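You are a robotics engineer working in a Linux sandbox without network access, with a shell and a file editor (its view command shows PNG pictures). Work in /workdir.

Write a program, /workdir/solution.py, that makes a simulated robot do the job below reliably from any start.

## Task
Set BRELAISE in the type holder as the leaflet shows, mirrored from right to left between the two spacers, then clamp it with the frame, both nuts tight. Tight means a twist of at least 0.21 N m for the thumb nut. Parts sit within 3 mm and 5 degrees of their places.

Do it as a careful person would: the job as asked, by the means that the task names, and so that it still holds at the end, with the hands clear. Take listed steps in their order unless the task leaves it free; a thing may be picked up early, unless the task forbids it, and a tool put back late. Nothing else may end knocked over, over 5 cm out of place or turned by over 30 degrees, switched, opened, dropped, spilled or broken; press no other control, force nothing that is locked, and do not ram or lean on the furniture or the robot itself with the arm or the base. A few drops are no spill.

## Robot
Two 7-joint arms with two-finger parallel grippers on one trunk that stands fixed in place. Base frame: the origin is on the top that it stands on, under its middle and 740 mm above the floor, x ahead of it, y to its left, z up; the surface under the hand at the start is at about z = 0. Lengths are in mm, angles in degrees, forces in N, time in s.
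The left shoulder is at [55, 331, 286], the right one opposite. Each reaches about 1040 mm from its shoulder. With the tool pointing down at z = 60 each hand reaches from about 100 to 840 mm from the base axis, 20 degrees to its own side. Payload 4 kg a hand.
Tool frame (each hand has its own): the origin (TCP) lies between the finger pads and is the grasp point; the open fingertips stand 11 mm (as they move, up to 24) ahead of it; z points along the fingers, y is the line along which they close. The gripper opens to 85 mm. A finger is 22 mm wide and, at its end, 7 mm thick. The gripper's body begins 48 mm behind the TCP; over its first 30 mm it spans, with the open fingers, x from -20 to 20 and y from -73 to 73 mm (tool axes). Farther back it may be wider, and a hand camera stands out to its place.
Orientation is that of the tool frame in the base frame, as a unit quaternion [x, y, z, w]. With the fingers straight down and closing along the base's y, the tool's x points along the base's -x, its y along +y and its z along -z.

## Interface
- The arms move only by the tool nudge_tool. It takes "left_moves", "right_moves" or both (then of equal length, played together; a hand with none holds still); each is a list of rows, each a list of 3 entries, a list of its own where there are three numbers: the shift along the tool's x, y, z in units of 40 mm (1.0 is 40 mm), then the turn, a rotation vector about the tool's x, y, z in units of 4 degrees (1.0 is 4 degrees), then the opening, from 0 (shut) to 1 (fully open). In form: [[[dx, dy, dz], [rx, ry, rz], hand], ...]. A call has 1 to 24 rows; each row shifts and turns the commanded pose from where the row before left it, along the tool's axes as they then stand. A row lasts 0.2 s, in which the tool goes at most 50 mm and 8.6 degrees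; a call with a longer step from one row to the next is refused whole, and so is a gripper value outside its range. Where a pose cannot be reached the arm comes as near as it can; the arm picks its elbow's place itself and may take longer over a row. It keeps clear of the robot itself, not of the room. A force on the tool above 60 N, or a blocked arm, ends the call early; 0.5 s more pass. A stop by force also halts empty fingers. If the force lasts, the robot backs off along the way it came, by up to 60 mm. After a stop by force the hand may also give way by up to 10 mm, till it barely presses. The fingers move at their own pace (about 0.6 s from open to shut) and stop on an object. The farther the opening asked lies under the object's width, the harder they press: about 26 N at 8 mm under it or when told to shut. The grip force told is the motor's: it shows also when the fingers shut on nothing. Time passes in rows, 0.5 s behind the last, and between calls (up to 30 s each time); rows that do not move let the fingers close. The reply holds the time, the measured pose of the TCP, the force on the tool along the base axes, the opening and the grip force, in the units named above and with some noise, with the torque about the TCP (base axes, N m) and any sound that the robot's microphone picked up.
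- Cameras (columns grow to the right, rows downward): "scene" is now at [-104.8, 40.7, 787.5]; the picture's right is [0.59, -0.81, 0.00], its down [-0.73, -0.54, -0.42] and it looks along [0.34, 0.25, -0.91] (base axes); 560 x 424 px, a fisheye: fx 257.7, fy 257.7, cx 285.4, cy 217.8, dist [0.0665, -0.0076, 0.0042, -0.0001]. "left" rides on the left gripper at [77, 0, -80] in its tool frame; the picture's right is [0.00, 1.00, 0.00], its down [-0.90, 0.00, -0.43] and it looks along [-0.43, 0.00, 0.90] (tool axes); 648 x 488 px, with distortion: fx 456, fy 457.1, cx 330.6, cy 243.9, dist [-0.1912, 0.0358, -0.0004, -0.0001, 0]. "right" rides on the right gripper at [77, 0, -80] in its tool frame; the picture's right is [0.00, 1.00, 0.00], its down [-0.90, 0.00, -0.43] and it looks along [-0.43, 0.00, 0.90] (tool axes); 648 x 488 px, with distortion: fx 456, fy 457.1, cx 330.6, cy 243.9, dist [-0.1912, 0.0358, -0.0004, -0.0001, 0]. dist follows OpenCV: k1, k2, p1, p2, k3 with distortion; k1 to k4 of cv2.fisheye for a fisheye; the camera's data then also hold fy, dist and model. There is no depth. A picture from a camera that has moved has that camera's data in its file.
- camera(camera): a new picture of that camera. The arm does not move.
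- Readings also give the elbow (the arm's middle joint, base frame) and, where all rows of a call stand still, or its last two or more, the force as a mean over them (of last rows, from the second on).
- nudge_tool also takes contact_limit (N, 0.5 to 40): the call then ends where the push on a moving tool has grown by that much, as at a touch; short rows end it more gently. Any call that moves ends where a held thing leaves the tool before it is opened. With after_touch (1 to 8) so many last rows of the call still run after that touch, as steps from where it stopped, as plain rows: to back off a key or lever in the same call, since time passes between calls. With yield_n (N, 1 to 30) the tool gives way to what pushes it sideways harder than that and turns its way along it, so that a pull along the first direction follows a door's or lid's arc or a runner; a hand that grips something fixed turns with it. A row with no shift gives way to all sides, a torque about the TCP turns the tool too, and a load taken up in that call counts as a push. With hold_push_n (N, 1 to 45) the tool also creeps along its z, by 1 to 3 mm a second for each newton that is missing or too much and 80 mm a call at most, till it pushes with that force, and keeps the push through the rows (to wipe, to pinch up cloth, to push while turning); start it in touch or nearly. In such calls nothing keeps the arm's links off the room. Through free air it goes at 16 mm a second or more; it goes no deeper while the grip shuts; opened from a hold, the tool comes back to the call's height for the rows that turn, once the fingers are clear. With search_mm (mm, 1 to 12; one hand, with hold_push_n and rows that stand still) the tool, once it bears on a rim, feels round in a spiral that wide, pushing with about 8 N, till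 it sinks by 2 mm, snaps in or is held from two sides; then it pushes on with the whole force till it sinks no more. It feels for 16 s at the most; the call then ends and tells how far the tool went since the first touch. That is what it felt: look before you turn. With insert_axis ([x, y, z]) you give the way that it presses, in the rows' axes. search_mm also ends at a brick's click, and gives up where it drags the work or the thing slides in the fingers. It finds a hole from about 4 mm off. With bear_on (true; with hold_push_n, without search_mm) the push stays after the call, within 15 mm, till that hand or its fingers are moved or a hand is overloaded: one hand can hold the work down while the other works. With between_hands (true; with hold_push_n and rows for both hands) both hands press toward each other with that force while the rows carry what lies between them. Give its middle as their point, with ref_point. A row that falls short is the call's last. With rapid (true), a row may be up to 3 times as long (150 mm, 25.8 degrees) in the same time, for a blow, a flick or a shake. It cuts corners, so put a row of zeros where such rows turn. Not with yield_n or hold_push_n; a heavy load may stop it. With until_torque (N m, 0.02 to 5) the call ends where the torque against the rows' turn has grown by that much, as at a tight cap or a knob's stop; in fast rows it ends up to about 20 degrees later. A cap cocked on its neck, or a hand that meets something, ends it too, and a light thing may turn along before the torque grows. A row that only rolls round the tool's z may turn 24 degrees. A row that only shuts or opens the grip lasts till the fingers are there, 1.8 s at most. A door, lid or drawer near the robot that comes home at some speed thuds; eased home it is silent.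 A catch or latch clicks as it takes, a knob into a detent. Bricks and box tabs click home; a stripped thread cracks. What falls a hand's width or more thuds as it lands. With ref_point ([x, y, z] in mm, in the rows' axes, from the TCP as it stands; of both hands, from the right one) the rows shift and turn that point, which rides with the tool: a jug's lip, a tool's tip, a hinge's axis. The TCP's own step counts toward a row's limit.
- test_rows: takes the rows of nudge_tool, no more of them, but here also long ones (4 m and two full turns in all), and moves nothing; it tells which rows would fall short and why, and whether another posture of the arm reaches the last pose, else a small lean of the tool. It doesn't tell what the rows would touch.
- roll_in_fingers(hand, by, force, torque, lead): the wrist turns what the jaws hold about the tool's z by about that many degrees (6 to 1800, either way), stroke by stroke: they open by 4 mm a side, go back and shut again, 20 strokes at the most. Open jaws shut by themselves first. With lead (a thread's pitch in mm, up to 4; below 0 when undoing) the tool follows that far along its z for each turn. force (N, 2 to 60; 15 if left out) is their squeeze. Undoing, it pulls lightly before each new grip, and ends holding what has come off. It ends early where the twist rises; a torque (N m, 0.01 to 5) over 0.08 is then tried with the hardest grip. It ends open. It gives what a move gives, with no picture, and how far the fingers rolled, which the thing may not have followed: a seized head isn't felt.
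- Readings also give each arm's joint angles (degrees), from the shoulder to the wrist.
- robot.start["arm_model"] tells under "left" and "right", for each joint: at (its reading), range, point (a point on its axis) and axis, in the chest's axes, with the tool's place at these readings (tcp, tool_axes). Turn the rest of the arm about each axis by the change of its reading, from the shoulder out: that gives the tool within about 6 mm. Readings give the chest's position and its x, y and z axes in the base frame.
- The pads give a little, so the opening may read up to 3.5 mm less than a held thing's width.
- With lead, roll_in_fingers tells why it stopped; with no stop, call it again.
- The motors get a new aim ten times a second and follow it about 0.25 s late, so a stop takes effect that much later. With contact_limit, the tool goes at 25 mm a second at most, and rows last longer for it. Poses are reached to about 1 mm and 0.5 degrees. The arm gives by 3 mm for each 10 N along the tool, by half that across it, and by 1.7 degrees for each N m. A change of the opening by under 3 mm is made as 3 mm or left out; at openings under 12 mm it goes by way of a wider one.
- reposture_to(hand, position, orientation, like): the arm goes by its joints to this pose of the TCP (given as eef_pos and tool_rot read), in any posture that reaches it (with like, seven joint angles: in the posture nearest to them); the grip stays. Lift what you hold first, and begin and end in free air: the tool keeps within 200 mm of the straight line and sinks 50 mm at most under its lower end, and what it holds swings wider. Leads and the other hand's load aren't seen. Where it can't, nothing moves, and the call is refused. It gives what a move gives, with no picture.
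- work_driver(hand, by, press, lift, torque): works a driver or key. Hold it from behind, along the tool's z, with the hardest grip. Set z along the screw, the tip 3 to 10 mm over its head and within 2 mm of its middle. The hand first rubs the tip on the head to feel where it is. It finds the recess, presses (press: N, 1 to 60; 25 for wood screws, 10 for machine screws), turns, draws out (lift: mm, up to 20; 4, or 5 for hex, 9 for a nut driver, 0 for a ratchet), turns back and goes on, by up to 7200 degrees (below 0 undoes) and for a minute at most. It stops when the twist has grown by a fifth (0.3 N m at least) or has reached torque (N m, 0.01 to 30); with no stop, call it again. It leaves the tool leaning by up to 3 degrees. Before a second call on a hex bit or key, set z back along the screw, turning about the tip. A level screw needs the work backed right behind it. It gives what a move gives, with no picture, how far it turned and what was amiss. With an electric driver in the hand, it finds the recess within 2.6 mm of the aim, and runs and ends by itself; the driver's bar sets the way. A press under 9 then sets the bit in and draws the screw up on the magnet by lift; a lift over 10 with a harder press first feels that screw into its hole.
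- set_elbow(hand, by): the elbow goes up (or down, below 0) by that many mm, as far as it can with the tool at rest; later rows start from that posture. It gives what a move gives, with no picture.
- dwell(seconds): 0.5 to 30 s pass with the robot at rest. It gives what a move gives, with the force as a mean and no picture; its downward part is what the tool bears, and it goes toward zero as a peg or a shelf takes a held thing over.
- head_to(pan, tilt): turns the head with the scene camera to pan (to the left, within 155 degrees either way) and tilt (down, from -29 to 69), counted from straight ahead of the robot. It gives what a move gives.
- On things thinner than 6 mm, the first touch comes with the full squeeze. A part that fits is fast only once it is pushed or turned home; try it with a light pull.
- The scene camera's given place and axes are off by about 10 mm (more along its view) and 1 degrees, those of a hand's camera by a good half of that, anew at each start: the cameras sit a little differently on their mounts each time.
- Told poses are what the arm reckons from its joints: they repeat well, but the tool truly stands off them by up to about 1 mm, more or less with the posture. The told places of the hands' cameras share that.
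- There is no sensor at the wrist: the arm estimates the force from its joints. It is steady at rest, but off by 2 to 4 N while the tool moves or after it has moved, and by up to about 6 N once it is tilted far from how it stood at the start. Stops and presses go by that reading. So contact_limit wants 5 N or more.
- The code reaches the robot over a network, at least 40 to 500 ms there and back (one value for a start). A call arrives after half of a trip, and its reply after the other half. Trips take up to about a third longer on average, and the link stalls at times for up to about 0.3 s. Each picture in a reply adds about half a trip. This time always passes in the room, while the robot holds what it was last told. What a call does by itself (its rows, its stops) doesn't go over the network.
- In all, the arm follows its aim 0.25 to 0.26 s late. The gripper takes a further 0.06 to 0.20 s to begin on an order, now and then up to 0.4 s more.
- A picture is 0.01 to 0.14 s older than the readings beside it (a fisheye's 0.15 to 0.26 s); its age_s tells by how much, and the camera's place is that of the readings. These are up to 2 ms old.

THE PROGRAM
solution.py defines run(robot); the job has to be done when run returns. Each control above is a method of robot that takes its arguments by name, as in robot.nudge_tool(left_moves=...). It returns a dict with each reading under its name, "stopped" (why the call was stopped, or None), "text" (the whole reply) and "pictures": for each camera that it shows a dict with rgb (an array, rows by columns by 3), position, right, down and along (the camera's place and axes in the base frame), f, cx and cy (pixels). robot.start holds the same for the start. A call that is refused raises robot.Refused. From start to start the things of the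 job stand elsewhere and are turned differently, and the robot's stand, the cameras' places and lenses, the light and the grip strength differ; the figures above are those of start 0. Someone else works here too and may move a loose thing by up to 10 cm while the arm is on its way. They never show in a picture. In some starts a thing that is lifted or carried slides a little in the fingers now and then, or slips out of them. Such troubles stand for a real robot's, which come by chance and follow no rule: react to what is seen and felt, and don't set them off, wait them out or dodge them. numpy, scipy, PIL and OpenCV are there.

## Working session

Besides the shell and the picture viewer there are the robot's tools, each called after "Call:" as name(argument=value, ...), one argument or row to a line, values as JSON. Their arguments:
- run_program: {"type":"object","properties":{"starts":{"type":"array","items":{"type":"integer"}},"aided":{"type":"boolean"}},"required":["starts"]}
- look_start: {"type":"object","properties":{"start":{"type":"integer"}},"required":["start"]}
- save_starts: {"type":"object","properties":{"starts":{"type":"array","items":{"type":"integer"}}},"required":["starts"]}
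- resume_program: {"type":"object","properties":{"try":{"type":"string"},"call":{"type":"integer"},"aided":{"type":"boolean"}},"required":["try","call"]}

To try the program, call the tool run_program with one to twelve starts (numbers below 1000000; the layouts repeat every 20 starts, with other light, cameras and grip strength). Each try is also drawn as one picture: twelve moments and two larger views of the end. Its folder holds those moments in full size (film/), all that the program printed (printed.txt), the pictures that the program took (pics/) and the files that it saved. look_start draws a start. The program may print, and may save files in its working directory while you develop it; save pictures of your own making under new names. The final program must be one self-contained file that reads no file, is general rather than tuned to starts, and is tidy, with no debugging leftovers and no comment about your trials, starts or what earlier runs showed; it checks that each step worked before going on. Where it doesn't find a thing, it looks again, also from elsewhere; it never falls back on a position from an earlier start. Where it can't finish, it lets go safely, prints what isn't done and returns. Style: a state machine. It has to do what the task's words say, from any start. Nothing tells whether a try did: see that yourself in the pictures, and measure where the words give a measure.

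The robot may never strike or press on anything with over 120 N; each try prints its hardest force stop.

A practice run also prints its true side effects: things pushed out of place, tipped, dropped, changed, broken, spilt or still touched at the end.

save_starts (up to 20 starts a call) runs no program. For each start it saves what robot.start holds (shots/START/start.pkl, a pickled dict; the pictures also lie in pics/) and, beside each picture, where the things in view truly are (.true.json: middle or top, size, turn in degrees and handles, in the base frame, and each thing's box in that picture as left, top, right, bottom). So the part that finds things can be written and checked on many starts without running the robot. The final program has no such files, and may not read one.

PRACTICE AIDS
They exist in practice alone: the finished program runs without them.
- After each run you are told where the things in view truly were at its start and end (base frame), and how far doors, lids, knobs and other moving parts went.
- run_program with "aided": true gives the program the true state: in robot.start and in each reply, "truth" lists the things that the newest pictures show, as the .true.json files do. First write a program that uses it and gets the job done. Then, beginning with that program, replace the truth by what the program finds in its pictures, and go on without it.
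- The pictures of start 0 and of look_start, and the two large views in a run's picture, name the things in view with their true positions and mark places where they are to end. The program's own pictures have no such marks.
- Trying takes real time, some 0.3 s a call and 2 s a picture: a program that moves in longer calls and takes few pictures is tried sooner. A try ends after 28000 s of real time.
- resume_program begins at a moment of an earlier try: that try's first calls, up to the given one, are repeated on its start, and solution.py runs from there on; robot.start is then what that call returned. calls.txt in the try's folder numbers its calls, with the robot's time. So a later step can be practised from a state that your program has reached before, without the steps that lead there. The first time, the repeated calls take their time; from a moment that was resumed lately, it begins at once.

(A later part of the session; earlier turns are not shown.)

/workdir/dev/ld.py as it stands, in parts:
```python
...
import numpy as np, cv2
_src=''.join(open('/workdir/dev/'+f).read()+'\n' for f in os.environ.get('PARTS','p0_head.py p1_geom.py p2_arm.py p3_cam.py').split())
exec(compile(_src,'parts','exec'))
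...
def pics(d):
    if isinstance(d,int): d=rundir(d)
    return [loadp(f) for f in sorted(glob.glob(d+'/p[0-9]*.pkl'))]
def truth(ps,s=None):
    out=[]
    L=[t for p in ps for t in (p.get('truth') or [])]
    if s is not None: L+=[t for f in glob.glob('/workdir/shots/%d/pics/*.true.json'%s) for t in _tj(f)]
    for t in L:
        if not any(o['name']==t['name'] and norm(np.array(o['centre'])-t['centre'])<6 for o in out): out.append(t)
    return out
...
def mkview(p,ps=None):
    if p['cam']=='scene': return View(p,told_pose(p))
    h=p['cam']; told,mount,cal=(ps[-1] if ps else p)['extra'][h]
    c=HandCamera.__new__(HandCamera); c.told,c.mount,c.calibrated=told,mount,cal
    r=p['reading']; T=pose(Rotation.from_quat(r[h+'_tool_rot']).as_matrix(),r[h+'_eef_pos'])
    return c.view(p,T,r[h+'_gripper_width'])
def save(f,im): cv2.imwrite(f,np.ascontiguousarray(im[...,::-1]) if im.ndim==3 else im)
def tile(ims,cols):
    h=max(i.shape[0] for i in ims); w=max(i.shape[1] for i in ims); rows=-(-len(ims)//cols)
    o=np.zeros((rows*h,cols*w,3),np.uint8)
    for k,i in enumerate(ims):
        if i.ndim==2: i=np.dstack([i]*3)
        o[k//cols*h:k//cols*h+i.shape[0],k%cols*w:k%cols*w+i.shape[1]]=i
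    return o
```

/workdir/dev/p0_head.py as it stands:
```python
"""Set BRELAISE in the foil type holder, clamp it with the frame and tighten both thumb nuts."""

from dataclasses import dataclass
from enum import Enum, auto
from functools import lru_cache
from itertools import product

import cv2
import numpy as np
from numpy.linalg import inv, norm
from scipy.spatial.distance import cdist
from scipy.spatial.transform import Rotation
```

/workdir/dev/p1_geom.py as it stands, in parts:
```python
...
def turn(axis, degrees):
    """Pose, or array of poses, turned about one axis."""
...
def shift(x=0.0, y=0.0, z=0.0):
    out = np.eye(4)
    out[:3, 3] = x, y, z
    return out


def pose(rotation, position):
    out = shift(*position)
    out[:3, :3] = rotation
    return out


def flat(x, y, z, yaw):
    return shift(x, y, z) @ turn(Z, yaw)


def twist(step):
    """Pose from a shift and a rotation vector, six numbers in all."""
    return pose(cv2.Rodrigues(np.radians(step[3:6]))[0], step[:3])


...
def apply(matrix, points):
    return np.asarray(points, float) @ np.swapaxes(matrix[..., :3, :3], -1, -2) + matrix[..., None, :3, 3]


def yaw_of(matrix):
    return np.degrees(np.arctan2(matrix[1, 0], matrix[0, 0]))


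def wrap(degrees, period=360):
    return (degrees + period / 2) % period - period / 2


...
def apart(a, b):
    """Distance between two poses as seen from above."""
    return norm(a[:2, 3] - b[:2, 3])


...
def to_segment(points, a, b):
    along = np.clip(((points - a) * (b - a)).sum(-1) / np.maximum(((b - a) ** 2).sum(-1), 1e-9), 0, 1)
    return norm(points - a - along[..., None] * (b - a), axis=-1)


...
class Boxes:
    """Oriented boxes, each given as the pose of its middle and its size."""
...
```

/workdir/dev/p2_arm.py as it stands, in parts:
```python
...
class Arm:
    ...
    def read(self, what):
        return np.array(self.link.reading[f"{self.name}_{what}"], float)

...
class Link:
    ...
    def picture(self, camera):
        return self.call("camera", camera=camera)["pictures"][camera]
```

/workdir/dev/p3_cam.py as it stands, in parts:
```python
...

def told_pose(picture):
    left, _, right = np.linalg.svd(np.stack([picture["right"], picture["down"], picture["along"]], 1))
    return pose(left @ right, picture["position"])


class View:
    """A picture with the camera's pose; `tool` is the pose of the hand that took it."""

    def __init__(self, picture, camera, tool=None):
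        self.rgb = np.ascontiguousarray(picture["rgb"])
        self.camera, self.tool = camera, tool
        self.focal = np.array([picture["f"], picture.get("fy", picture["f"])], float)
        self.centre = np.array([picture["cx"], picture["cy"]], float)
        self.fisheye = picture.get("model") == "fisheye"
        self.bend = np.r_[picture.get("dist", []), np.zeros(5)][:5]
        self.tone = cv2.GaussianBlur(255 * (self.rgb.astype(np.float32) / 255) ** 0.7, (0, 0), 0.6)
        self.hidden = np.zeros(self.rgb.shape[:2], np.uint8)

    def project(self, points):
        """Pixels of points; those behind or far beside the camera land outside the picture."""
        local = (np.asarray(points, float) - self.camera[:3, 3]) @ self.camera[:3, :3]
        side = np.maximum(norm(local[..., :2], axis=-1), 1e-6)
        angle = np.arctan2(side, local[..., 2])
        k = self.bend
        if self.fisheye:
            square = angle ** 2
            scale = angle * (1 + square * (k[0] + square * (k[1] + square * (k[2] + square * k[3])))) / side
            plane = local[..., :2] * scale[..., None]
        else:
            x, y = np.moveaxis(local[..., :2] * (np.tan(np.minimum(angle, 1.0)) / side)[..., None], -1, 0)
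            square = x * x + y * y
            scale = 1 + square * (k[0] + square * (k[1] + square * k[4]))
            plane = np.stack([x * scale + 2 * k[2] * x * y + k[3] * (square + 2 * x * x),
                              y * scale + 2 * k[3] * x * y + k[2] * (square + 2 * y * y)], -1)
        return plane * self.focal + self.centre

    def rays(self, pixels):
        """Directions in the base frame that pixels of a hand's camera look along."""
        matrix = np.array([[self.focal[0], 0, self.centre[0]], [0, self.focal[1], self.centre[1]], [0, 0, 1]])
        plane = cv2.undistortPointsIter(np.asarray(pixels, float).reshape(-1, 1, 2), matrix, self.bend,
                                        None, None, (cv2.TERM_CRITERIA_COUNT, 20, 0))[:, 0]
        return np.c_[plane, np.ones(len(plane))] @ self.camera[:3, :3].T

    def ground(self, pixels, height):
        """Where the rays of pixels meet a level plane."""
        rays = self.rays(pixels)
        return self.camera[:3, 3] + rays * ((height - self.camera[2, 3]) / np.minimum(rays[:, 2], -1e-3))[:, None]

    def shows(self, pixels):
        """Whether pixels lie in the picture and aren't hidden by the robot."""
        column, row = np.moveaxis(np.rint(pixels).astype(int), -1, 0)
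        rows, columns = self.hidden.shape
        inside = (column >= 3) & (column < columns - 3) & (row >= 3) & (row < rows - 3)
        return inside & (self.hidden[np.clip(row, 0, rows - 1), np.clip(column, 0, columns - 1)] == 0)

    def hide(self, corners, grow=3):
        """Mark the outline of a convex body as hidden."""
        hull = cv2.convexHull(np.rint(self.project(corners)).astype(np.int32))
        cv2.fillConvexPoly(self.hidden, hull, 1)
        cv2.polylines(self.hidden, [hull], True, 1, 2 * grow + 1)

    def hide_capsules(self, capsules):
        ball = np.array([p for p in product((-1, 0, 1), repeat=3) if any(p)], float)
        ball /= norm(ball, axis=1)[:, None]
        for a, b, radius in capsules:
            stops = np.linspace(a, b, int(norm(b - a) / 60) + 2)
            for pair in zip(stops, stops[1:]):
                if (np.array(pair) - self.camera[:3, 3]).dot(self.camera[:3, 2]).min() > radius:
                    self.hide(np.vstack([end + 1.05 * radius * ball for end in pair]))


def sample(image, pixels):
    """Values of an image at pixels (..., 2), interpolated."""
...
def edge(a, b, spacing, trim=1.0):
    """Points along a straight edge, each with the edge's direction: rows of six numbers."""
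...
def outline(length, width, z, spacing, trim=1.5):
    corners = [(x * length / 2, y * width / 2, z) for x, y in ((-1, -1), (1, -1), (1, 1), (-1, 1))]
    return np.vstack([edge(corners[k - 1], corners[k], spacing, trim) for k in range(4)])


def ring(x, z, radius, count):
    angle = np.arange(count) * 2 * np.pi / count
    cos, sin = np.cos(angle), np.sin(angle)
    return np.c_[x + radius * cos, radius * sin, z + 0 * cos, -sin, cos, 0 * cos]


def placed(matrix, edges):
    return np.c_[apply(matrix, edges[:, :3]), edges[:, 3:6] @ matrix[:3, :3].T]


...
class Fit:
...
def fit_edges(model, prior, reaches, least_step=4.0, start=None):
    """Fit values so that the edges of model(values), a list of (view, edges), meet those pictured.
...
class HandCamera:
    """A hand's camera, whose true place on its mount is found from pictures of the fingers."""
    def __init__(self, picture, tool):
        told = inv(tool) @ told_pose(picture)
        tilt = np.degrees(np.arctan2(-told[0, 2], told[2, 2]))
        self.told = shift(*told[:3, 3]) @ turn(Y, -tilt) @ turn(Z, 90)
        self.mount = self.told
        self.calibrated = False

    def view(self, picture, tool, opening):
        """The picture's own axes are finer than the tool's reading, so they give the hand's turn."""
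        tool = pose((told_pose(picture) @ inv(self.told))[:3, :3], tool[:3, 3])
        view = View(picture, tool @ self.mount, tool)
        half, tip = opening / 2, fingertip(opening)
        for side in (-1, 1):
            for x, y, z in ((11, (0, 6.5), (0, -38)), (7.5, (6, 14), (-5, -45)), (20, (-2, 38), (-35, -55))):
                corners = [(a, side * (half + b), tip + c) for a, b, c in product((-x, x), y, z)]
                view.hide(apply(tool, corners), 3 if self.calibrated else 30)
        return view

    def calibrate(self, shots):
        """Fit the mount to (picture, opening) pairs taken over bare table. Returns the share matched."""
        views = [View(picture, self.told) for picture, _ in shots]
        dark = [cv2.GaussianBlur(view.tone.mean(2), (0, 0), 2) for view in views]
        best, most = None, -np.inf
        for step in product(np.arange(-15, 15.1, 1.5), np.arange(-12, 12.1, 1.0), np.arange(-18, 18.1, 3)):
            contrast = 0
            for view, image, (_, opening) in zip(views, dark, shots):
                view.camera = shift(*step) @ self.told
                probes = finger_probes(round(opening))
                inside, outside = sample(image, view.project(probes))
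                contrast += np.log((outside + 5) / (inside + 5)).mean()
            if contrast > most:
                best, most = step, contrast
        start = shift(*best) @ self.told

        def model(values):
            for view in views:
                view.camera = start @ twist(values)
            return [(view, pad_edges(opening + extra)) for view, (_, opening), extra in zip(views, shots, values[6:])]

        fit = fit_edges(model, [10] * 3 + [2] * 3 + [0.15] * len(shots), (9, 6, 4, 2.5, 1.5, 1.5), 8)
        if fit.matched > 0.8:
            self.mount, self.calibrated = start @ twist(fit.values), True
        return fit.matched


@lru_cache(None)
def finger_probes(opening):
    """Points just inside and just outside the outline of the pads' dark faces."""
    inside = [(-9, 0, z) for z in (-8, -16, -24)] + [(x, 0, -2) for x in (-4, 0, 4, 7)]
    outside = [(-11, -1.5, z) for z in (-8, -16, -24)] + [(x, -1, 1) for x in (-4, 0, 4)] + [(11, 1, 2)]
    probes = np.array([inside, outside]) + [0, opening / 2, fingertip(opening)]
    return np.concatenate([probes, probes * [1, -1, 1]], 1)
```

View /tmp/a.png

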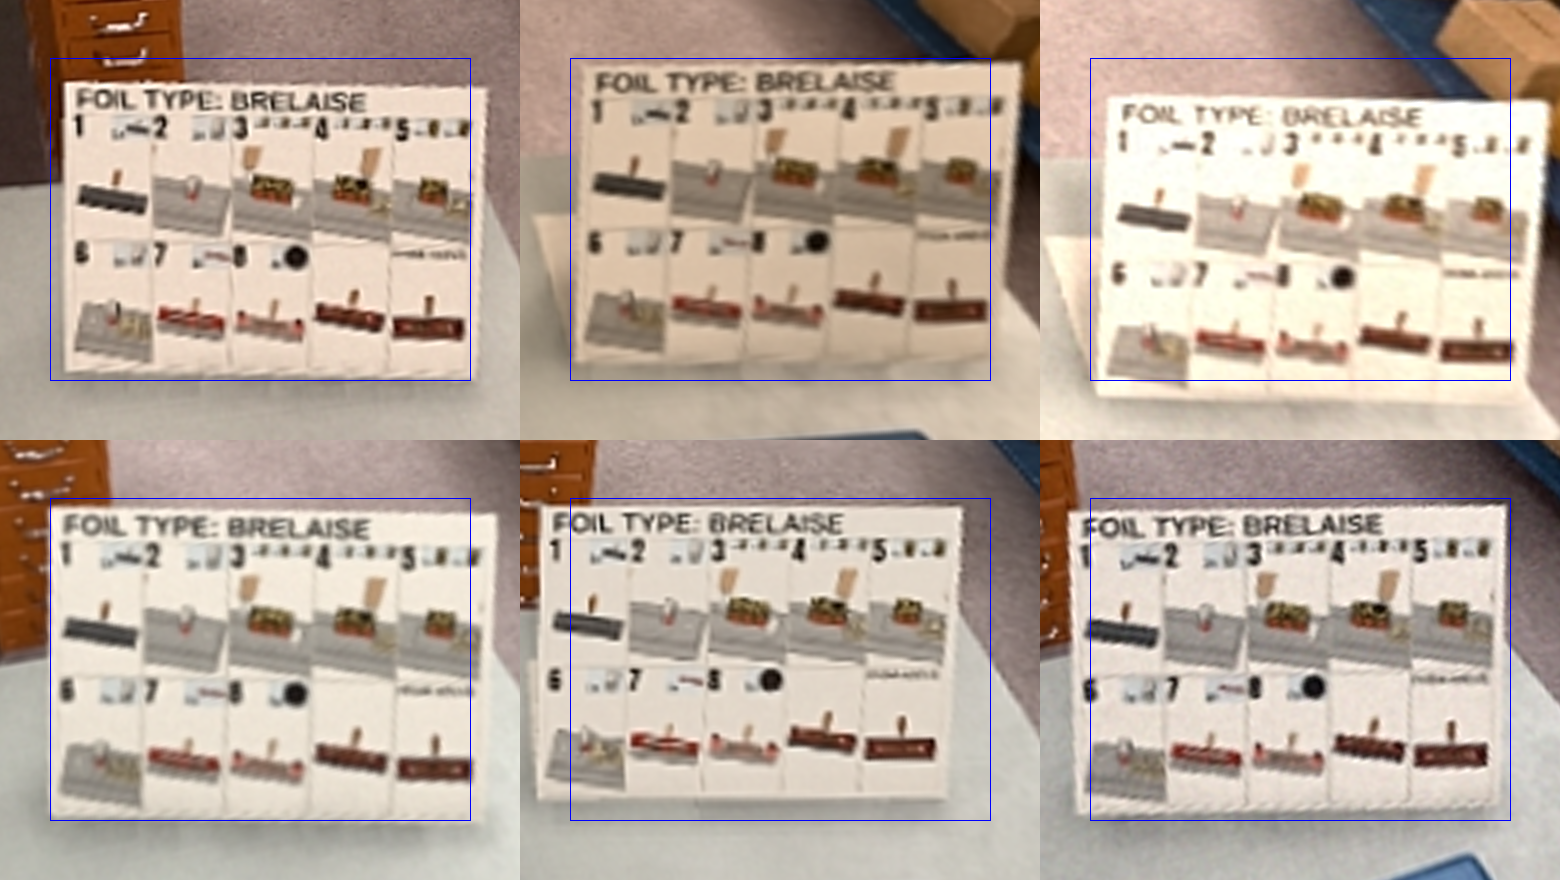

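```bash
cd /workdir/dev; python - <<'EOF'
import re
s=open('p1_geom.py').read()
s=s.rstrip('\n')+'''

    def hides(self, points, eye):
        """Whether a box lies between each point and the eye."""
        start = apply(self.inverse, points)
        way = apply(self.inverse, [eye]) - start + 1e-9
        half = self.half[:, None] - 0.35
        a, b = (-half - start) / way, (half - start) / way
        return (np.maximum(np.minimum(a, b).max(-1), 0) < np.minimum(np.maximum(a, b).min(-1), 1)).any(0)


def corners_of(boxes):
    return np.vstack([apply(middle, list(product(*[(-side / 2, side / 2) for side in size])))
                      for middle, size in boxes])


'''
open('p1_geom.py','w').write(s)

s=open('p3_cam.py').read()
s=s.replace('''    """A picture with the camera's pose; `tool` is the pose of the hand that took it."""

    def __init__(self, picture, camera, tool=None):
        self.rgb = np.ascontiguousarray(picture["rgb"])
        self.camera, self.tool = camera, tool
''','''    """A picture with the camera's pose; `tool` is the pose of the hand that took it.

    `white` is the colour in which this camera shows the bare table.
    """

    def __init__(self, picture, camera, tool=None, white=(180, 180, 180)):
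        self.rgb = np.ascontiguousarray(picture["rgb"])
        self.camera, self.tool, self.white = camera, tool, np.float32(white)
''')
s=s.replace('''    def project(self, points):
''','''    @property
    def eye(self):
        return self.camera[:3, 3]

    @cached_property
    def balanced(self):
        return cv2.GaussianBlur(self.rgb / self.white, (0, 0), 0.8)

    @cached_property
    def colours(self):
        """Masks of the colours by which the things are told apart."""
        hue, saturation, value = np.moveaxis(cv2.cvtColor(self.balanced, cv2.COLOR_RGB2HSV), -1, 0)
        masks = {name: (np.abs(wrap(hue - middle)) < reach) & (saturation > pale) & (value > dark)
                 for name, (middle, reach, pale, dark) in COLOURS.items()}
        masks["table"] = (saturation < 0.07) & (np.abs(value - 0.95) < 0.3)
        masks["black"] = (saturation < 0.3) & (value < 0.65)
        return {name: mask & (self.hidden == 0) for name, mask in masks.items()}

    @cached_property
    def steps(self):
        """For eight directions, how plainly each pixel shows an edge across it, from 0 to 1."""
        dx, dy = (cv2.Sobel(self.tone, -1, *order, scale=1 / 8) for order in ((1, 0), (0, 1)))
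        xx, xy, yy = (cv2.GaussianBlur(part.mean(2), (0, 0), 0.8) for part in (dx * dx, dx * dy, dy * dy))
        strength = np.sqrt(np.maximum([xx * np.cos(a) ** 2 + xy * np.sin(2 * a) + yy * np.sin(a) ** 2
                                       for a in np.arange(8) * np.pi / 8], 0))
        excess = np.maximum(strength - 1.6 * np.roll(strength, 4, 0) - 0.3, 0)
        return (excess / (excess + 2.5)).astype(np.float32)

    def scale(self, point):
        """Pixels for each millimetre near a point."""
        depth = norm(point - self.eye) if self.fisheye else (point - self.eye) @ self.camera[:3, 2]
        return self.focal[0] / max(depth, 30)

    def project(self, points):
''')
s=s.replace('''        """Directions in the base frame that pixels of a hand's camera look along."""
        matrix = np.array([[self.focal[0], 0, self.centre[0]], [0, self.focal[1], self.centre[1]], [0, 0, 1]])
        plane = cv2.undistortPointsIter(np.asarray(pixels, float).reshape(-1, 1, 2), matrix, self.bend,
                                        None, None, (cv2.TERM_CRITERIA_COUNT, 20, 0))[:, 0]
        return''','''        """Directions in the base frame that pixels look along."""
        matrix = np.array([[self.focal[0], 0, self.centre[0]], [0, self.focal[1], self.centre[1]], [0, 0, 1]])
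        pixels = np.asarray(pixels, float).reshape(-1, 1, 2)
        if self.fisheye:
            plane = cv2.fisheye.undistortPoints(pixels, matrix, self.bend[:4])[:, 0]
        else:
            rounds = (cv2.TERM_CRITERIA_COUNT, 20, 0)
            plane = cv2.undistortPointsIter(pixels, matrix, self.bend, None, None, rounds)[:, 0]
        return''')
s=s.replace('''        return self.camera[:3, 3] + rays * ((height - self.camera[2, 3]) / np.minimum(rays[:, 2], -1e-3))[:, None]
''','''        return self.eye + rays * ((height - self.eye[2]) / np.minimum(rays[:, 2], -1e-3))[:, None]

    def at(self, image, pixels):
        """The values of an image, or of a stack of images, at the nearest pixels."""
        column, row = np.moveaxis(np.rint(pixels).astype(int), -1, 0)
        return image[..., np.clip(row, 0, image.shape[-2] - 1), np.clip(column, 0, image.shape[-1] - 1)]
''')
s=s.replace('''        column, row = np.moveaxis(np.rint(pixels).astype(int), -1, 0)
        rows, columns = self.hidden.shape
        inside = (column >= 3) & (column < columns - 3) & (row >= 3) & (row < rows - 3)
        return inside & (self.hidden[np.clip(row, 0, rows - 1), np.clip(column, 0, columns - 1)] == 0)

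    def hide(self, corners, grow=3):
        """Mark the outline of a convex body as hidden."""
        hull = cv2.convexHull(np.rint(self.project(corners)).astype(np.int32))
        cv2.fillConvexPoly(self.hidden, hull, 1)
        cv2.polylines(self.hidden, [hull], True, 1, 2 * grow + 1)
''','''        return self.at(self.hidden, pixels) == 0

    def cover(self, corners, grow=0, mask=None):
        """Mark the outline of a convex body in a mask."""
        mask = np.zeros_like(self.hidden) if mask is None else mask
        hull = cv2.convexHull(np.rint(self.project(corners)).astype(np.int32))
        cv2.fillConvexPoly(mask, hull, 1)
        return cv2.polylines(mask, [hull], True, 1, 2 * int(grow) + 1)

    def hide(self, corners, grow=3):
        self.cover(corners, grow, self.hidden)
''')
s=s.replace('''        self.hidden = np.zeros(self.rgb.shape[:2], np.uint8)
''','''        self.hidden = np.ones(self.rgb.shape[:2], np.uint8)
        self.hidden[3:-3, 3:-3] = 0
''')
s=s.replace("(np.asarray(points, float) - self.camera[:3, 3]) @","(np.asarray(points, float) - self.eye) @").replace("(np.array(pair) - self.camera[:3, 3]).dot","(np.array(pair) - self.eye).dot")
s=s.replace('''def told_pose(picture):''','''# Hue, its reach to either side, least saturation and least value, with the table as white.
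COLOURS = {"red": (3, 11, 0.5, 0.5), "orange": (27, 7, 0.45, 0.4), "brass": (50, 35, 0.3, 0.08),
           "blue": (215, 12, 0.3, 0.3), "pink": (-11, 10, 0.24, 0.4), "mat": (183, 18, 0.2, 0.2)}


def told_pose(picture):''')
s=s.replace('''    return np.c_[apply(matrix, edges[:, :3]), edges[:, 3:6] @ matrix[:3, :3].T]''','''    return np.c_[apply(matrix, edges[:, :3]), edges[:, 3:6] @ matrix[:3, :3].T]''')
s=s.replace('''        self.mount = self.told
        self.calibrated = False
''','''        self.mount = self.told
        self.calibrated = False
        self.white = (180, 180, 180)
''')
s=s.replace("view = View(picture, tool @ self.mount, tool)","view = View(picture, tool @ self.mount, tool, self.white)")
a=s.index("        dark = [cv2.GaussianBlur"); b=s.index("        def model(values):\n            for view in views:")
s=s[:a]+'''        offsets = np.array(list(product(np.arange(-24, 25, 1.5), np.arange(-18, 19), np.arange(-36, 37, 3))))
        contrast = 0
        for view, (_, opening) in zip(views, shots):
            shade = np.log(cv2.GaussianBlur(view.tone.mean(2), (0, 0), 2) + 5)
            inside, outside = view.at(shade, view.project(finger_probes(opening)[:, None] - offsets[:, None]))
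            contrast = contrast + (outside - inside).mean(1)
        start = shift(*offsets[contrast.argmax()]) @ self.told

'''+s[b:]
s=s.replace('''            self.mount, self.calibrated = start @ twist(fit.values), True
        return fit.matched


@lru_cache(None)
def''','''            self.mount, self.calibrated = start @ twist(fit.values), True
            self.white = table_colour(views[0].rgb[60:300, 160:480].reshape(-1, 3))
        return self.calibrated


def table_colour(pixels):
    """The table's colour, from pixels that mostly show it."""
    pixels = pixels.astype(float)
    pale = np.ptp(pixels, axis=1) < 0.25 * pixels.max(1)
    bright = pixels[:, 1] >= np.median(pixels[:, 1])
    return np.median(pixels[pale & bright] if (pale & bright).any() else pixels, 0)


def''')
open('p3_cam.py','w').write(s)
s=open('p0_head.py').read().replace("import lru_cache","import cached_property, lru_cache"); open('p0_head.py','w').write(s)
EOF
cat > p4_things.py <<'EOF'
# ---------------------------------------------------------------------------------------------
# The things of the job. Each has its origin under its middle, x to the right and z up; y points
# to the top of a letter and along the holder's handle.
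# ---------------------------------------------------------------------------------------------

WORD = "BRELAISE"
FOOT, HEAD = 30.0, 24.0                     # lengths of a block below and above its shoulders
SHOULDER, FACE, RELIEF = 9.0, 20.0, 23.0    # heights on a block
STROKE = 3.2
CHANNEL_LENGTH, CHANNEL_WIDTH, CHANNEL_FLOOR, HOLDER_TOP = 167.7, 31.0, 17.4, 25.4
STUD_PLACE, STUD_TOP = 106.0, 44.0
FRAME_THICKNESS, NUT_HEIGHT, NUT_RADIUS = 6.0, 15.0, 14.0
TRAY_FLOOR = 4.0


def arc(x, y, wide, high, first, last):
    angle = np.radians(np.linspace(first, last, 13))
    return list(zip(x + wide * np.cos(angle), y + high * np.sin(angle)))


def bowl(stem, top, bottom, wide):
    return [(stem, top), *arc(0, (top + bottom) / 2, wide, (top - bottom) / 2, 90, -90), (stem, bottom)]


# The width of each block, and the middle lines of its letter as it prints.
GLYPHS = {
    "A": (21, [[(-7.5, -8), (0, 8), (7.5, -8)], [(-4.5, -3.2), (4.5, -3.2)]]),
    "B": (18, [[(-6, -8), (-6, 8)], bowl(-6, 8, 0.3, 5.1), bowl(-6, 0.3, -8, 6)]),
    "E": (17, [[(5.5, 8), (-5.5, 8), (-5.5, -8), (5.5, -8)], [(-5.5, 0.3), (3.3, 0.3)]]),
    "I": (12, [[(0, 8), (0, -8)], [(-3, 8), (3, 8)], [(-3, -8), (3, -8)]]),
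    "L": (16, [[(-5, 8), (-5, -8), (5, -8)]]),
    "P": (18, [[(-6, -8), (-6, 8)], bowl(-6, 8, -1, 5.2)]),
    "R": (19, [[(-6.5, -8), (-6.5, 8)], bowl(-6.5, 8, -0.3, 5.6), [(0, -0.3), (6.5, -8)]]),
    "S": (18, [arc(0, 4, 5.76, 4, 25, 270), arc(0, -4, 5.76, 4, 90, -155)]),
    "T": (20, [[(0, 8), (0, -8)], [(-6.8, 8), (6.8, 8)]]),
}


@dataclass(frozen=True, eq=False)
class Shape:
    name: str
    boxes: list         # poses and sizes of the boxes that make it up
    edges: np.ndarray
    period: int = 360   # it looks the same when turned by this about its z
    width: float = 0.0

    @cached_property
    def solid(self):
        return Boxes(self.boxes)

    @cached_property
    def corners(self):
        return corners_of(self.boxes)

    @cached_property
    def middle(self):
        return (self.corners.min(0) + self.corners.max(0)) / 2

    def lying(self, rotation):
        """Its pose when it lies turned like this, with its middle above the origin."""
        turned = rotation @ shift(*-self.middle)
        return shift(z=-apply(turned, self.corners)[:, 2].min()) @ turned


def slab(length, width, bottom, top, x=0.0, y=0.0):
    return shift(x, y, (bottom + top) / 2), (length, width, top - bottom)


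def walls(length, width, inner_length, inner_width, bottom, top):
    """Four boxes round an opening."""
    end, side = (length - inner_length) / 2, (width - inner_width) / 2
    return ([slab(end, width, bottom, top, x=k * (length - end) / 2) for k in (-1, 1)]
            + [slab(length, side, bottom, top, y=k * (width - side) / 2) for k in (-1, 1)])


@lru_cache(None)
def glyph_image(letter):
    """The mirrored letter as seen from above: 10 pixels a millimetre, rows along y, 401 a side."""
    x, y = np.meshgrid(*[np.arange(-200, 201) / 10] * 2)
    near = (np.abs(x) < 11) & (np.abs(y) < 11)
    points = np.c_[-x[near], y[near]]
    away = np.min([to_segment(points, np.array(a), np.array(b))
                   for line in GLYPHS[letter][1] for a, b in zip(line, line[1:])], 0)
    image = np.zeros(x.shape, np.float32)
    image[near] = away < STROKE / 2
    return image


def glyph_edges(letter):
    edges = []
    for contour in cv2.findContours(glyph_image(letter).astype(np.uint8), cv2.RETR_LIST, cv2.CHAIN_APPROX_NONE)[0]:
        points = contour[:, 0] / 10 - 20
        along = np.roll(points, -5, 0) - np.roll(points, 5, 0)
        rows = np.c_[points, np.full(len(points), RELIEF), along / norm(along, axis=1)[:, None], 0 * along[:, 0]]
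        edges.append(rows[::16])
    return np.vstack(edges)


def block_shape(name, width, period=360):
    half = [(FOOT / 2, 0), (FOOT / 2, SHOULDER), (HEAD / 2, SHOULDER), (HEAD / 2, FACE)]
    profile = half + [(-y, z) for y, z in reversed(half)]
    edges = [edge((-width / 2, y, z), (width / 2, y, z), 2) for y, z in profile]
    edges += [edge((x, *a), (x, *b), 2) for x in (-width / 2, width / 2)
              for a, b in zip(profile, profile[1:] + profile[:1]) if abs(a[0] - b[0]) + abs(a[1] - b[1]) > 4]
    boxes = [slab(width, FOOT, 0, SHOULDER), slab(width, HEAD, 0, FACE)]
    if name in GLYPHS:
        edges.append(glyph_edges(name))
    return Shape(name, boxes, np.vstack(edges), period, width)


def tray_shape(name, length, width, height):
    boxes = [slab(length, width, 0, TRAY_FLOOR)] + walls(length, width, length - 7, width - 7, 0, height)
    edges = [outline(length - 2, width - 2, height - 0.5, 7, 14), outline(length - 2, width - 2, 1, 7, 14)]
    return Shape(name, boxes, np.vstack(edges), 180)


def holder_shape():
    boxes = [slab(250, 78, 0, 8), slab(244, 46, 0, CHANNEL_FLOOR), slab(8, 32, 16, 24, y=38), slab(22, 68, 9, 31, y=85)]
    boxes += walls(244, 46, CHANNEL_LENGTH, CHANNEL_WIDTH, 0, HOLDER_TOP)
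    boxes += [slab(6, 6, 0, STUD_TOP, x=x) for x in (-STUD_PLACE, STUD_PLACE)]
    edges = [outline(250, 78, 8, 7, 5), outline(244, 46, HOLDER_TOP, 4, 3),
             outline(CHANNEL_LENGTH, CHANNEL_WIDTH, HOLDER_TOP, 2.5)]
    edges += [edge((x, 62, 20), (x, 104, 20), 4) for x in (-11.2, 11.2)]
    return Shape("holder", boxes, np.vstack(edges))


def frame_shape():
    edges = [outline(244, 50, FRAME_THICKNESS, 4), outline(169, 26.3, FRAME_THICKNESS, 3), outline(244, 50, 0, 6)]
    edges += [ring(x, FRAME_THICKNESS, 3.75, 10) for x in (-STUD_PLACE, STUD_PLACE)]
    return Shape("frame", walls(244, 50, 169, 26.3, 0, FRAME_THICKNESS), np.vstack(edges), 180)


def nut_shape():
    middle, size = slab(1.96 * NUT_RADIUS, 0.39 * NUT_RADIUS, 0, NUT_HEIGHT)
    edges = [ring(0, NUT_HEIGHT, NUT_RADIUS, 48), ring(0, 0, NUT_RADIUS, 32), ring(0, NUT_HEIGHT, 3.15, 12)]
    return Shape("nut", [(turn(Z, 22.5 * k) @ middle, size) for k in range(8)], np.vstack(edges), 1)


def leaflet_shape():
    board = shift(y=-96, z=3) @ turn(X, 61) @ shift(y=148.5)
    boxes = [(board @ shift(z=-40), (420, 297, 80)), slab(420, 100, 0, 200, y=50)]
    return Shape("leaflet", boxes, placed(board, outline(420, 297, 0, 12, 6)))


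LETTERS = {name: block_shape(name, width, 180 if name in "IS" else 360) for name, (width, _) in GLYPHS.items()}
SPACER = block_shape("spacer", 14, 180)
UNREAD = block_shape("block", 17, 180)
HOLDER, FRAME, NUT, LEAFLET = holder_shape(), frame_shape(), nut_shape(), leaflet_shape()
TYPE_TRAY, CLAMP_TRAY = tray_shape("type tray", 200, 190, 11), tray_shape("clamp tray", 270, 150, 16)
CLOTH_TRAY = Shape("cloth tray", [slab(190, 210, 0, 40), slab(150, 170, 0, 50)],
                   np.vstack([outline(188, 208, 39, 7, 20), outline(182, 202, 40, 7, 20)]), 180)
ROW = [SPACER, *(LETTERS[name] for name in WORD), SPACER]


@dataclass(eq=False)
class Thing:
    shape: Shape
    pose: np.ndarray
    doubt: float = 0.0      # how far it may stand from that pose

    def boxes(self, grow=0.0):
        return [(self.pose @ middle, np.add(size, 2 * grow)) for middle, size in self.shape.boxes]

    def corners(self):
        return apply(self.pose, self.shape.corners)

    def middle(self):
        return apply(self.pose, [self.shape.middle])[0]

    def upright(self):
        return self.pose[2, 2] > 0.95


EOF
cat > p5_see.py <<'EOF'
# ---------------------------------------------------------------------------------------------
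# Finding things in pictures
# ---------------------------------------------------------------------------------------------

LEVEL = np.eye(3)[:2]


def seen_edges(view, shape, where, others=None):
    """Those of a shape's edge points that neither it nor other things hide from the camera."""
    edges = shape.edges[~shape.solid.hides(shape.edges[:, :3], apply(inv(where), [view.eye])[0])]
    if others is not None:
        edges = edges[~others.hides(apply(where, edges[:, :3]), view.eye)]
    return edges


def search(view, shape, poses, radius, step, axes=LEVEL, others=None):
    """Score and pose of the best match with the picture's edges, of poses shifted along two axes."""
    ticks = np.arange(-(radius // step), radius // step + 1) * step
    offsets = np.array([offset for offset in product(ticks, ticks) if norm(offset) <= radius])
    blur = 0.6 * step * view.scale(apply(poses[0], [shape.middle])[0])
    steps = view.steps
    if blur > 0.7:
        spot = np.ones((2 * round(blur) + 1,) * 2, np.uint8)
        steps = np.array([(cv2.dilate(image, spot) + cv2.GaussianBlur(image, (0, 0), blur)) / 2 for image in steps])
    worth = ((steps - 0.5 * steps.mean(0) - 0.12) * (view.hidden == 0)).reshape(8, -1)
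    rows, columns = view.hidden.shape
    best = (-np.inf, poses[0])
    for where in poses:
        edges = placed(where, seen_edges(view, shape, where, others))
        if len(edges) < 10:
            continue
        pixels, ahead, *moved = view.project(edges[:, :3] + np.stack(np.broadcast_arrays(0, edges[:, 3:], *axes)))
        side = np.rint(np.arctan2(*(ahead - pixels).T * [[1], [-1]]) * 8 / np.pi).astype(int) % 8
        column, row = np.rint(pixels + np.tensordot(offsets, moved - pixels, 1)).astype(int).transpose(2, 0, 1)
        score = worth[side, np.clip(row, 0, rows - 1) * columns + np.clip(column, 0, columns - 1)].mean(1)
        if score.max() > best[0]:
            best = (score.max(), shift(*offsets[score.argmax()] @ axes) @ where)
    return best


def turned(thing, angles, axis=Z, axes=np.eye(4)):
    """The poses of a thing turned about its middle."""
    pivot = pose(axes[:3, :3], thing.middle())
    return pivot @ turn(axis, angles) @ inv(pivot) @ thing.pose


def refine(view, thing, reach, prior, others=None, axes=np.eye(4)):
    """The thing with its edges fitted to the picture, and the fit. `reach` is in millimetres."""
    pivot = pose(axes[:3, :3], thing.middle())
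    start = inv(pivot) @ thing.pose
    edges = seen_edges(view, thing.shape, thing.pose, others)
    if len(edges) < 10:
        return thing, Fit(np.zeros(6), 0.0, 0, np.array(prior))
    first = max(2.0, reach * view.scale(thing.middle()))
    fit = fit_edges(lambda values: [(view, placed(pivot @ twist(values) @ start, edges))], prior,
                    np.geomspace(first, 1.5, 3 + (first > 5)).tolist() + [1.5])
    return Thing(thing.shape, pivot @ twist(fit.values) @ start), fit


def on_level(shift_by, turn_by, rise=0.4, tilt=0.15):
    """Prior for a thing that stands level."""
    return [shift_by, shift_by, rise, tilt, tilt, turn_by]


def blobs(mask, least):
    """The pixels (column, row) of each patch of a mask, the largest first."""
    count, labels, stats, _ = cv2.connectedComponentsWithStats(mask.astype(np.uint8))
    order = 1 + np.argsort(-stats[1:, cv2.CC_STAT_AREA])
    return [np.argwhere(labels == k)[:, ::-1] for k in order if stats[k, cv2.CC_STAT_AREA] >= least]


def morph(mask, kind, size):
    spot = cv2.getStructuringElement(cv2.MORPH_ELLIPSE, (int(size) | 1,) * 2)
    return cv2.morphologyEx(mask.astype(np.uint8), kind, spot) > 0


def rectangle(points):
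    """Level pose (x along the longer side), length and width of the least rectangle round points."""
    (x, y), (length, width), yaw = cv2.minAreaRect(np.float32(points[:, :2]))
    return flat(x, y, 0, yaw + 90 * (width > length)), max(length, width), min(length, width)


def colour_share(view, thing, colour):
    """The share of a thing's outline in view that has this colour."""
    inside = (view.cover(thing.corners()) > 0) & (view.hidden == 0)
    return view.colours[colour][inside].mean() if inside.any() else 0.0


PATCH = 14
PATCH_CELLS = np.array([cell for cell in product(range(-PATCH, PATCH + 1), repeat=2) if norm(cell) <= PATCH])


def glyph_template(letter, points, blur):
    """Weights that correlate a picture's values at points of the letter's plane, and their mask."""
    width = GLYPHS[letter][0]
    mask = (np.abs(points[..., 0]) < width / 2 - 0.6) & (np.abs(points[..., 1]) < HEAD / 2 - 1.4)
    ink = sample(cv2.GaussianBlur(glyph_image(letter), (0, 0), 10 * blur), 10 * points + 200) * mask
    weights = (ink - ink.sum(-1, keepdims=True) / mask.sum(-1, keepdims=True)) * mask
    return np.float32(weights / norm(weights, axis=-1, keepdims=True)), np.float32(mask)


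def correlate(values, weights, mask):
    spread = (values ** 2) @ mask.T - (values @ mask.T) ** 2 / mask.sum(-1)
    return values @ weights.T / np.sqrt(np.maximum(spread, 0) + 0.06 ** 2 * mask.sum(-1))


@lru_cache(None)
def glyph_bank():
    """Every letter at every turn, as templates on a patch of 1 mm cells."""
    kinds, weights, masks = [], [], []
    for name, shape in LETTERS.items():
        yaws = np.arange(0, shape.period, 10)
        template = glyph_template(name, apply(turn(Z, -yaws), np.c_[PATCH_CELLS, 0 * PATCH_CELLS[:, 0]])[..., :2], 0.7)
        kinds += [(name, yaw) for yaw in yaws]
        weights.append(template[0])
        masks.append(template[1])
    return kinds, np.vstack(weights), np.vstack(masks)


def legibility(view, thing):
    """How well the picture shows this block's letter at this pose, up to 1."""
    points = np.array(list(product(np.arange(-11, 11.1, 0.5), repeat=2)))
    where = apply(thing.pose, np.c_[points, np.full(len(points), RELIEF)])
    pixels = view.project(where)
    weights, mask = glyph_template(thing.shape.name, points, 0.9 / view.scale(thing.middle()))
    if view.shows(pixels)[mask > 0].mean() < 0.93:
        return 0.0
    return float(correlate(sample(view.balanced[..., 1], pixels)[None], weights[None], mask[None])[0, 0])


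def glyph_matches(view, plane, cells):
    """Likely letters centred on cells (mm) of a plane: for each place, the best few with their poses."""
    low, high = cells.min(0) - PATCH, cells.max(0) + PATCH
    x, y = np.meshgrid(np.arange(low[0], high[0] + 1), np.arange(low[1], high[1] + 1), indexing="ij")
    pixels = view.project(apply(plane, np.c_[x.ravel(), y.ravel(), np.zeros(x.size)]))
    smooth = cv2.GaussianBlur(view.balanced[..., 1], (0, 0), 0.3 * view.scale(plane[:3, 3]))
    image = sample(smooth, pixels).reshape(x.shape)
    around = cells[:, None] - low + PATCH_CELLS
    kinds, weights, masks = glyph_bank()
    score = correlate(image[around[..., 0], around[..., 1]], weights, masks)
    places = []
    while score.max() > 0.62:
        away = norm(cells - cells[score.max(1).argmax()], axis=1)
        near, options = np.where((away < 5)[:, None], score, 0), {}
        for kind in np.argsort(-near.max(0))[:12]:
            name, yaw = kinds[kind]
            if near[:, kind].max() > near.max() - 0.12 and name not in options:
                options[name] = Thing(LETTERS[name], plane @ flat(*cells[near[:, kind].argmax()], -RELIEF, yaw))
        places.append(list(options.values()))
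        score[away < 12] = 0
    return places


def read_letters(view, mask, floor_at):
    """The upright letter blocks within a mask, each with its legibility."""
    found = []
    for pixels in blobs(mask, 150):
        height = RELIEF + TRAY_FLOOR / 2
        ground = view.ground(pixels, height)
        plane = shift(*ground.mean(0))
        if norm(plane[:3, 3] - view.eye) > 480 or np.ptp(ground, axis=0).max() > 220:
            continue
        cells = np.unique(np.rint(ground - plane[:3, 3])[:, :2].astype(int), axis=0)
        for options in glyph_matches(view, plane, cells):
            fitted = []
            for thing in options:
                top = apply(thing.pose, [(0, 0, RELIEF)])[0]
                lowered = view.ground(view.project(top), floor_at(top) + RELIEF)[0]
                thing.pose = shift(*lowered - top) @ thing.pose
                thing, _ = refine(view, thing, 1.2, on_level(2, 8))
                fitted.append((legibility(view, thing), thing))
            score, thing = max(fitted, key=lambda option: option[0])
            if score > 0.78:
                found.append((score, thing))
    return found


def brass_patches(view):
    """Mask of the brass blocks, with the letters and dark faces filled in."""
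    return morph(morph(view.colours["brass"], cv2.MORPH_CLOSE, 0.05 * view.focal[0] * 100 / view.eye[2] + 5),
                 cv2.MORPH_OPEN, 7)


EOF
sed -i "s/'p0_head.py p1_geom.py p2_arm.py p3_cam.py'/'p0_head.py p1_geom.py p2_arm.py p3_cam.py p4_things.py p5_see.py'/" ld.py
python - <<'EOF'
s=open('ld.py').read()
s=s.replace('''    c=HandCamera.__new__(HandCamera); c.told,c.mount,c.calibrated=told,mount,cal
''','''    c=HandCamera.__new__(HandCamera); c.told,c.mount,c.calibrated=told,mount,cal
    first=[q for q in (ps or [p]) if q['cam']==h][:2]; c.white=table_colour(first[0]['rgb'][60:300,160:480].reshape(-1,3))
    if not cal and ps:
        c.calibrate([(q,q['reading'][h+'_gripper_width']) for q in first]); ps[-1]['extra'][h]=(told,c.mount,c.calibrated)
''')
s+='''
def draw(v,things,im=None,col=(0,255,0),k=1):
    im=cv2.resize(v.rgb,None,fx=k,fy=k,interpolation=cv2.INTER_CUBIC) if im is None else im
    for t in things:
        for x,y in (v.project(apply(t.pose,seen_edges(v,t.shape,t.pose)[:,:3]))+.5)*k-.5: cv2.circle(im,(int(round(x)),int(round(y))),0 if k<2 else 1,col,-1)
    return im
'''
open('ld.py','w').write(s)
EOF
cat > /tmp/t1.py <<'EOF'
from ld import *
import time
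E=[];n=0;t0=time.time();miss=[]
for s in range(20):
    ps=pics(s); T=truth(ps,s); L=[t for t in T if 'letter' in t['name']]
    def floor_at(p):
        t=min(L,key=lambda t:norm(np.array(t['centre'][:2])-p[:2])); return t['foot_top_z'][0]
    for p in ps[1:]:
        v=mkview(p,ps); v.hide_capsules([(np.array([60,y,0.]),np.array([60,y,286.]),48) for y in (330,-330)]); n+=1
        F=read_letters(v,brass_patches(v),floor_at); got=set()
        for sc,th in F:
            k=int(np.argmin([norm(np.array(t['centre'][:2])-th.pose[:2,3]) for t in L])); t=L[k]; d=th.pose[:2,3]-t['centre'][:2]; a=wrap(yaw_of(th.pose)-t['yaw'],th.shape.period); got.add(k)
            if t['name'][7].upper()!=th.shape.name or norm(d)>3 or abs(a)>4: print('BAD',s,p['file'][-13:],th.shape.name,t['name'],round(sc,2),d,round(a,1),th.pose[:3,3])
            else: E.append([*d,a,sc])
        for k,t in enumerate(L):
            th=Thing(UNREAD,flat(*t['centre'][:2],t['foot_top_z'][0],t['yaw']))
            if k not in got and t['tilt']==0 and v.shows(v.project(th.corners())).all() and norm(v.eye-t['centre'])<460: print('MISS',s,p['file'][-13:],t['name'],int(norm(v.eye-t['centre']))); x,y=v.project(th.middle()).astype(int); miss.append(cv2.resize(cv2.getRectSubPix(v.rgb,(80,80),(int(x),int(y))),None,fx=2,fy=2))
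E=np.array(E); print(len(E),E.mean(0),E.std(0),np.percentile(E[:,3],[0,1,5,50]),(time.time()-t0)/n)
if miss: save('/tmp/a.png',tile(miss[:40],8))
EOF
python - < /tmp/t1.py | tail -40
```

```text
BAD 1 0014_left.pkl T letter l block 0.78 [4.47 2.28] -179.4 [310.47 109.28   3.63]
BAD 1 0016_left.pkl T letter l block 0.78 [4.5  2.25] -179.3 [310.5  109.25   3.61]
BAD 1 0019_left.pkl T letter l block 0.81 [4.63 2.03] 179.0 [310.63 109.03   3.9 ]
BAD 2 0025_left.pkl L letter t block 0.86 [ 0.28 -4.95] -179.4 [179.28 103.05   3.98]
BAD 11 045_right.pkl L letter e block 0.79 [ 133.72 -610.28] 136.6 [ 426.72 -384.28    3.96]
MISS 19 0017_left.pkl letter l block 333
450 [-0.18  0.12  0.06  0.96] [0.62 0.61 0.68 0.02] [0.8  0.91 0.94 0.97] 0.2810833756516619
```

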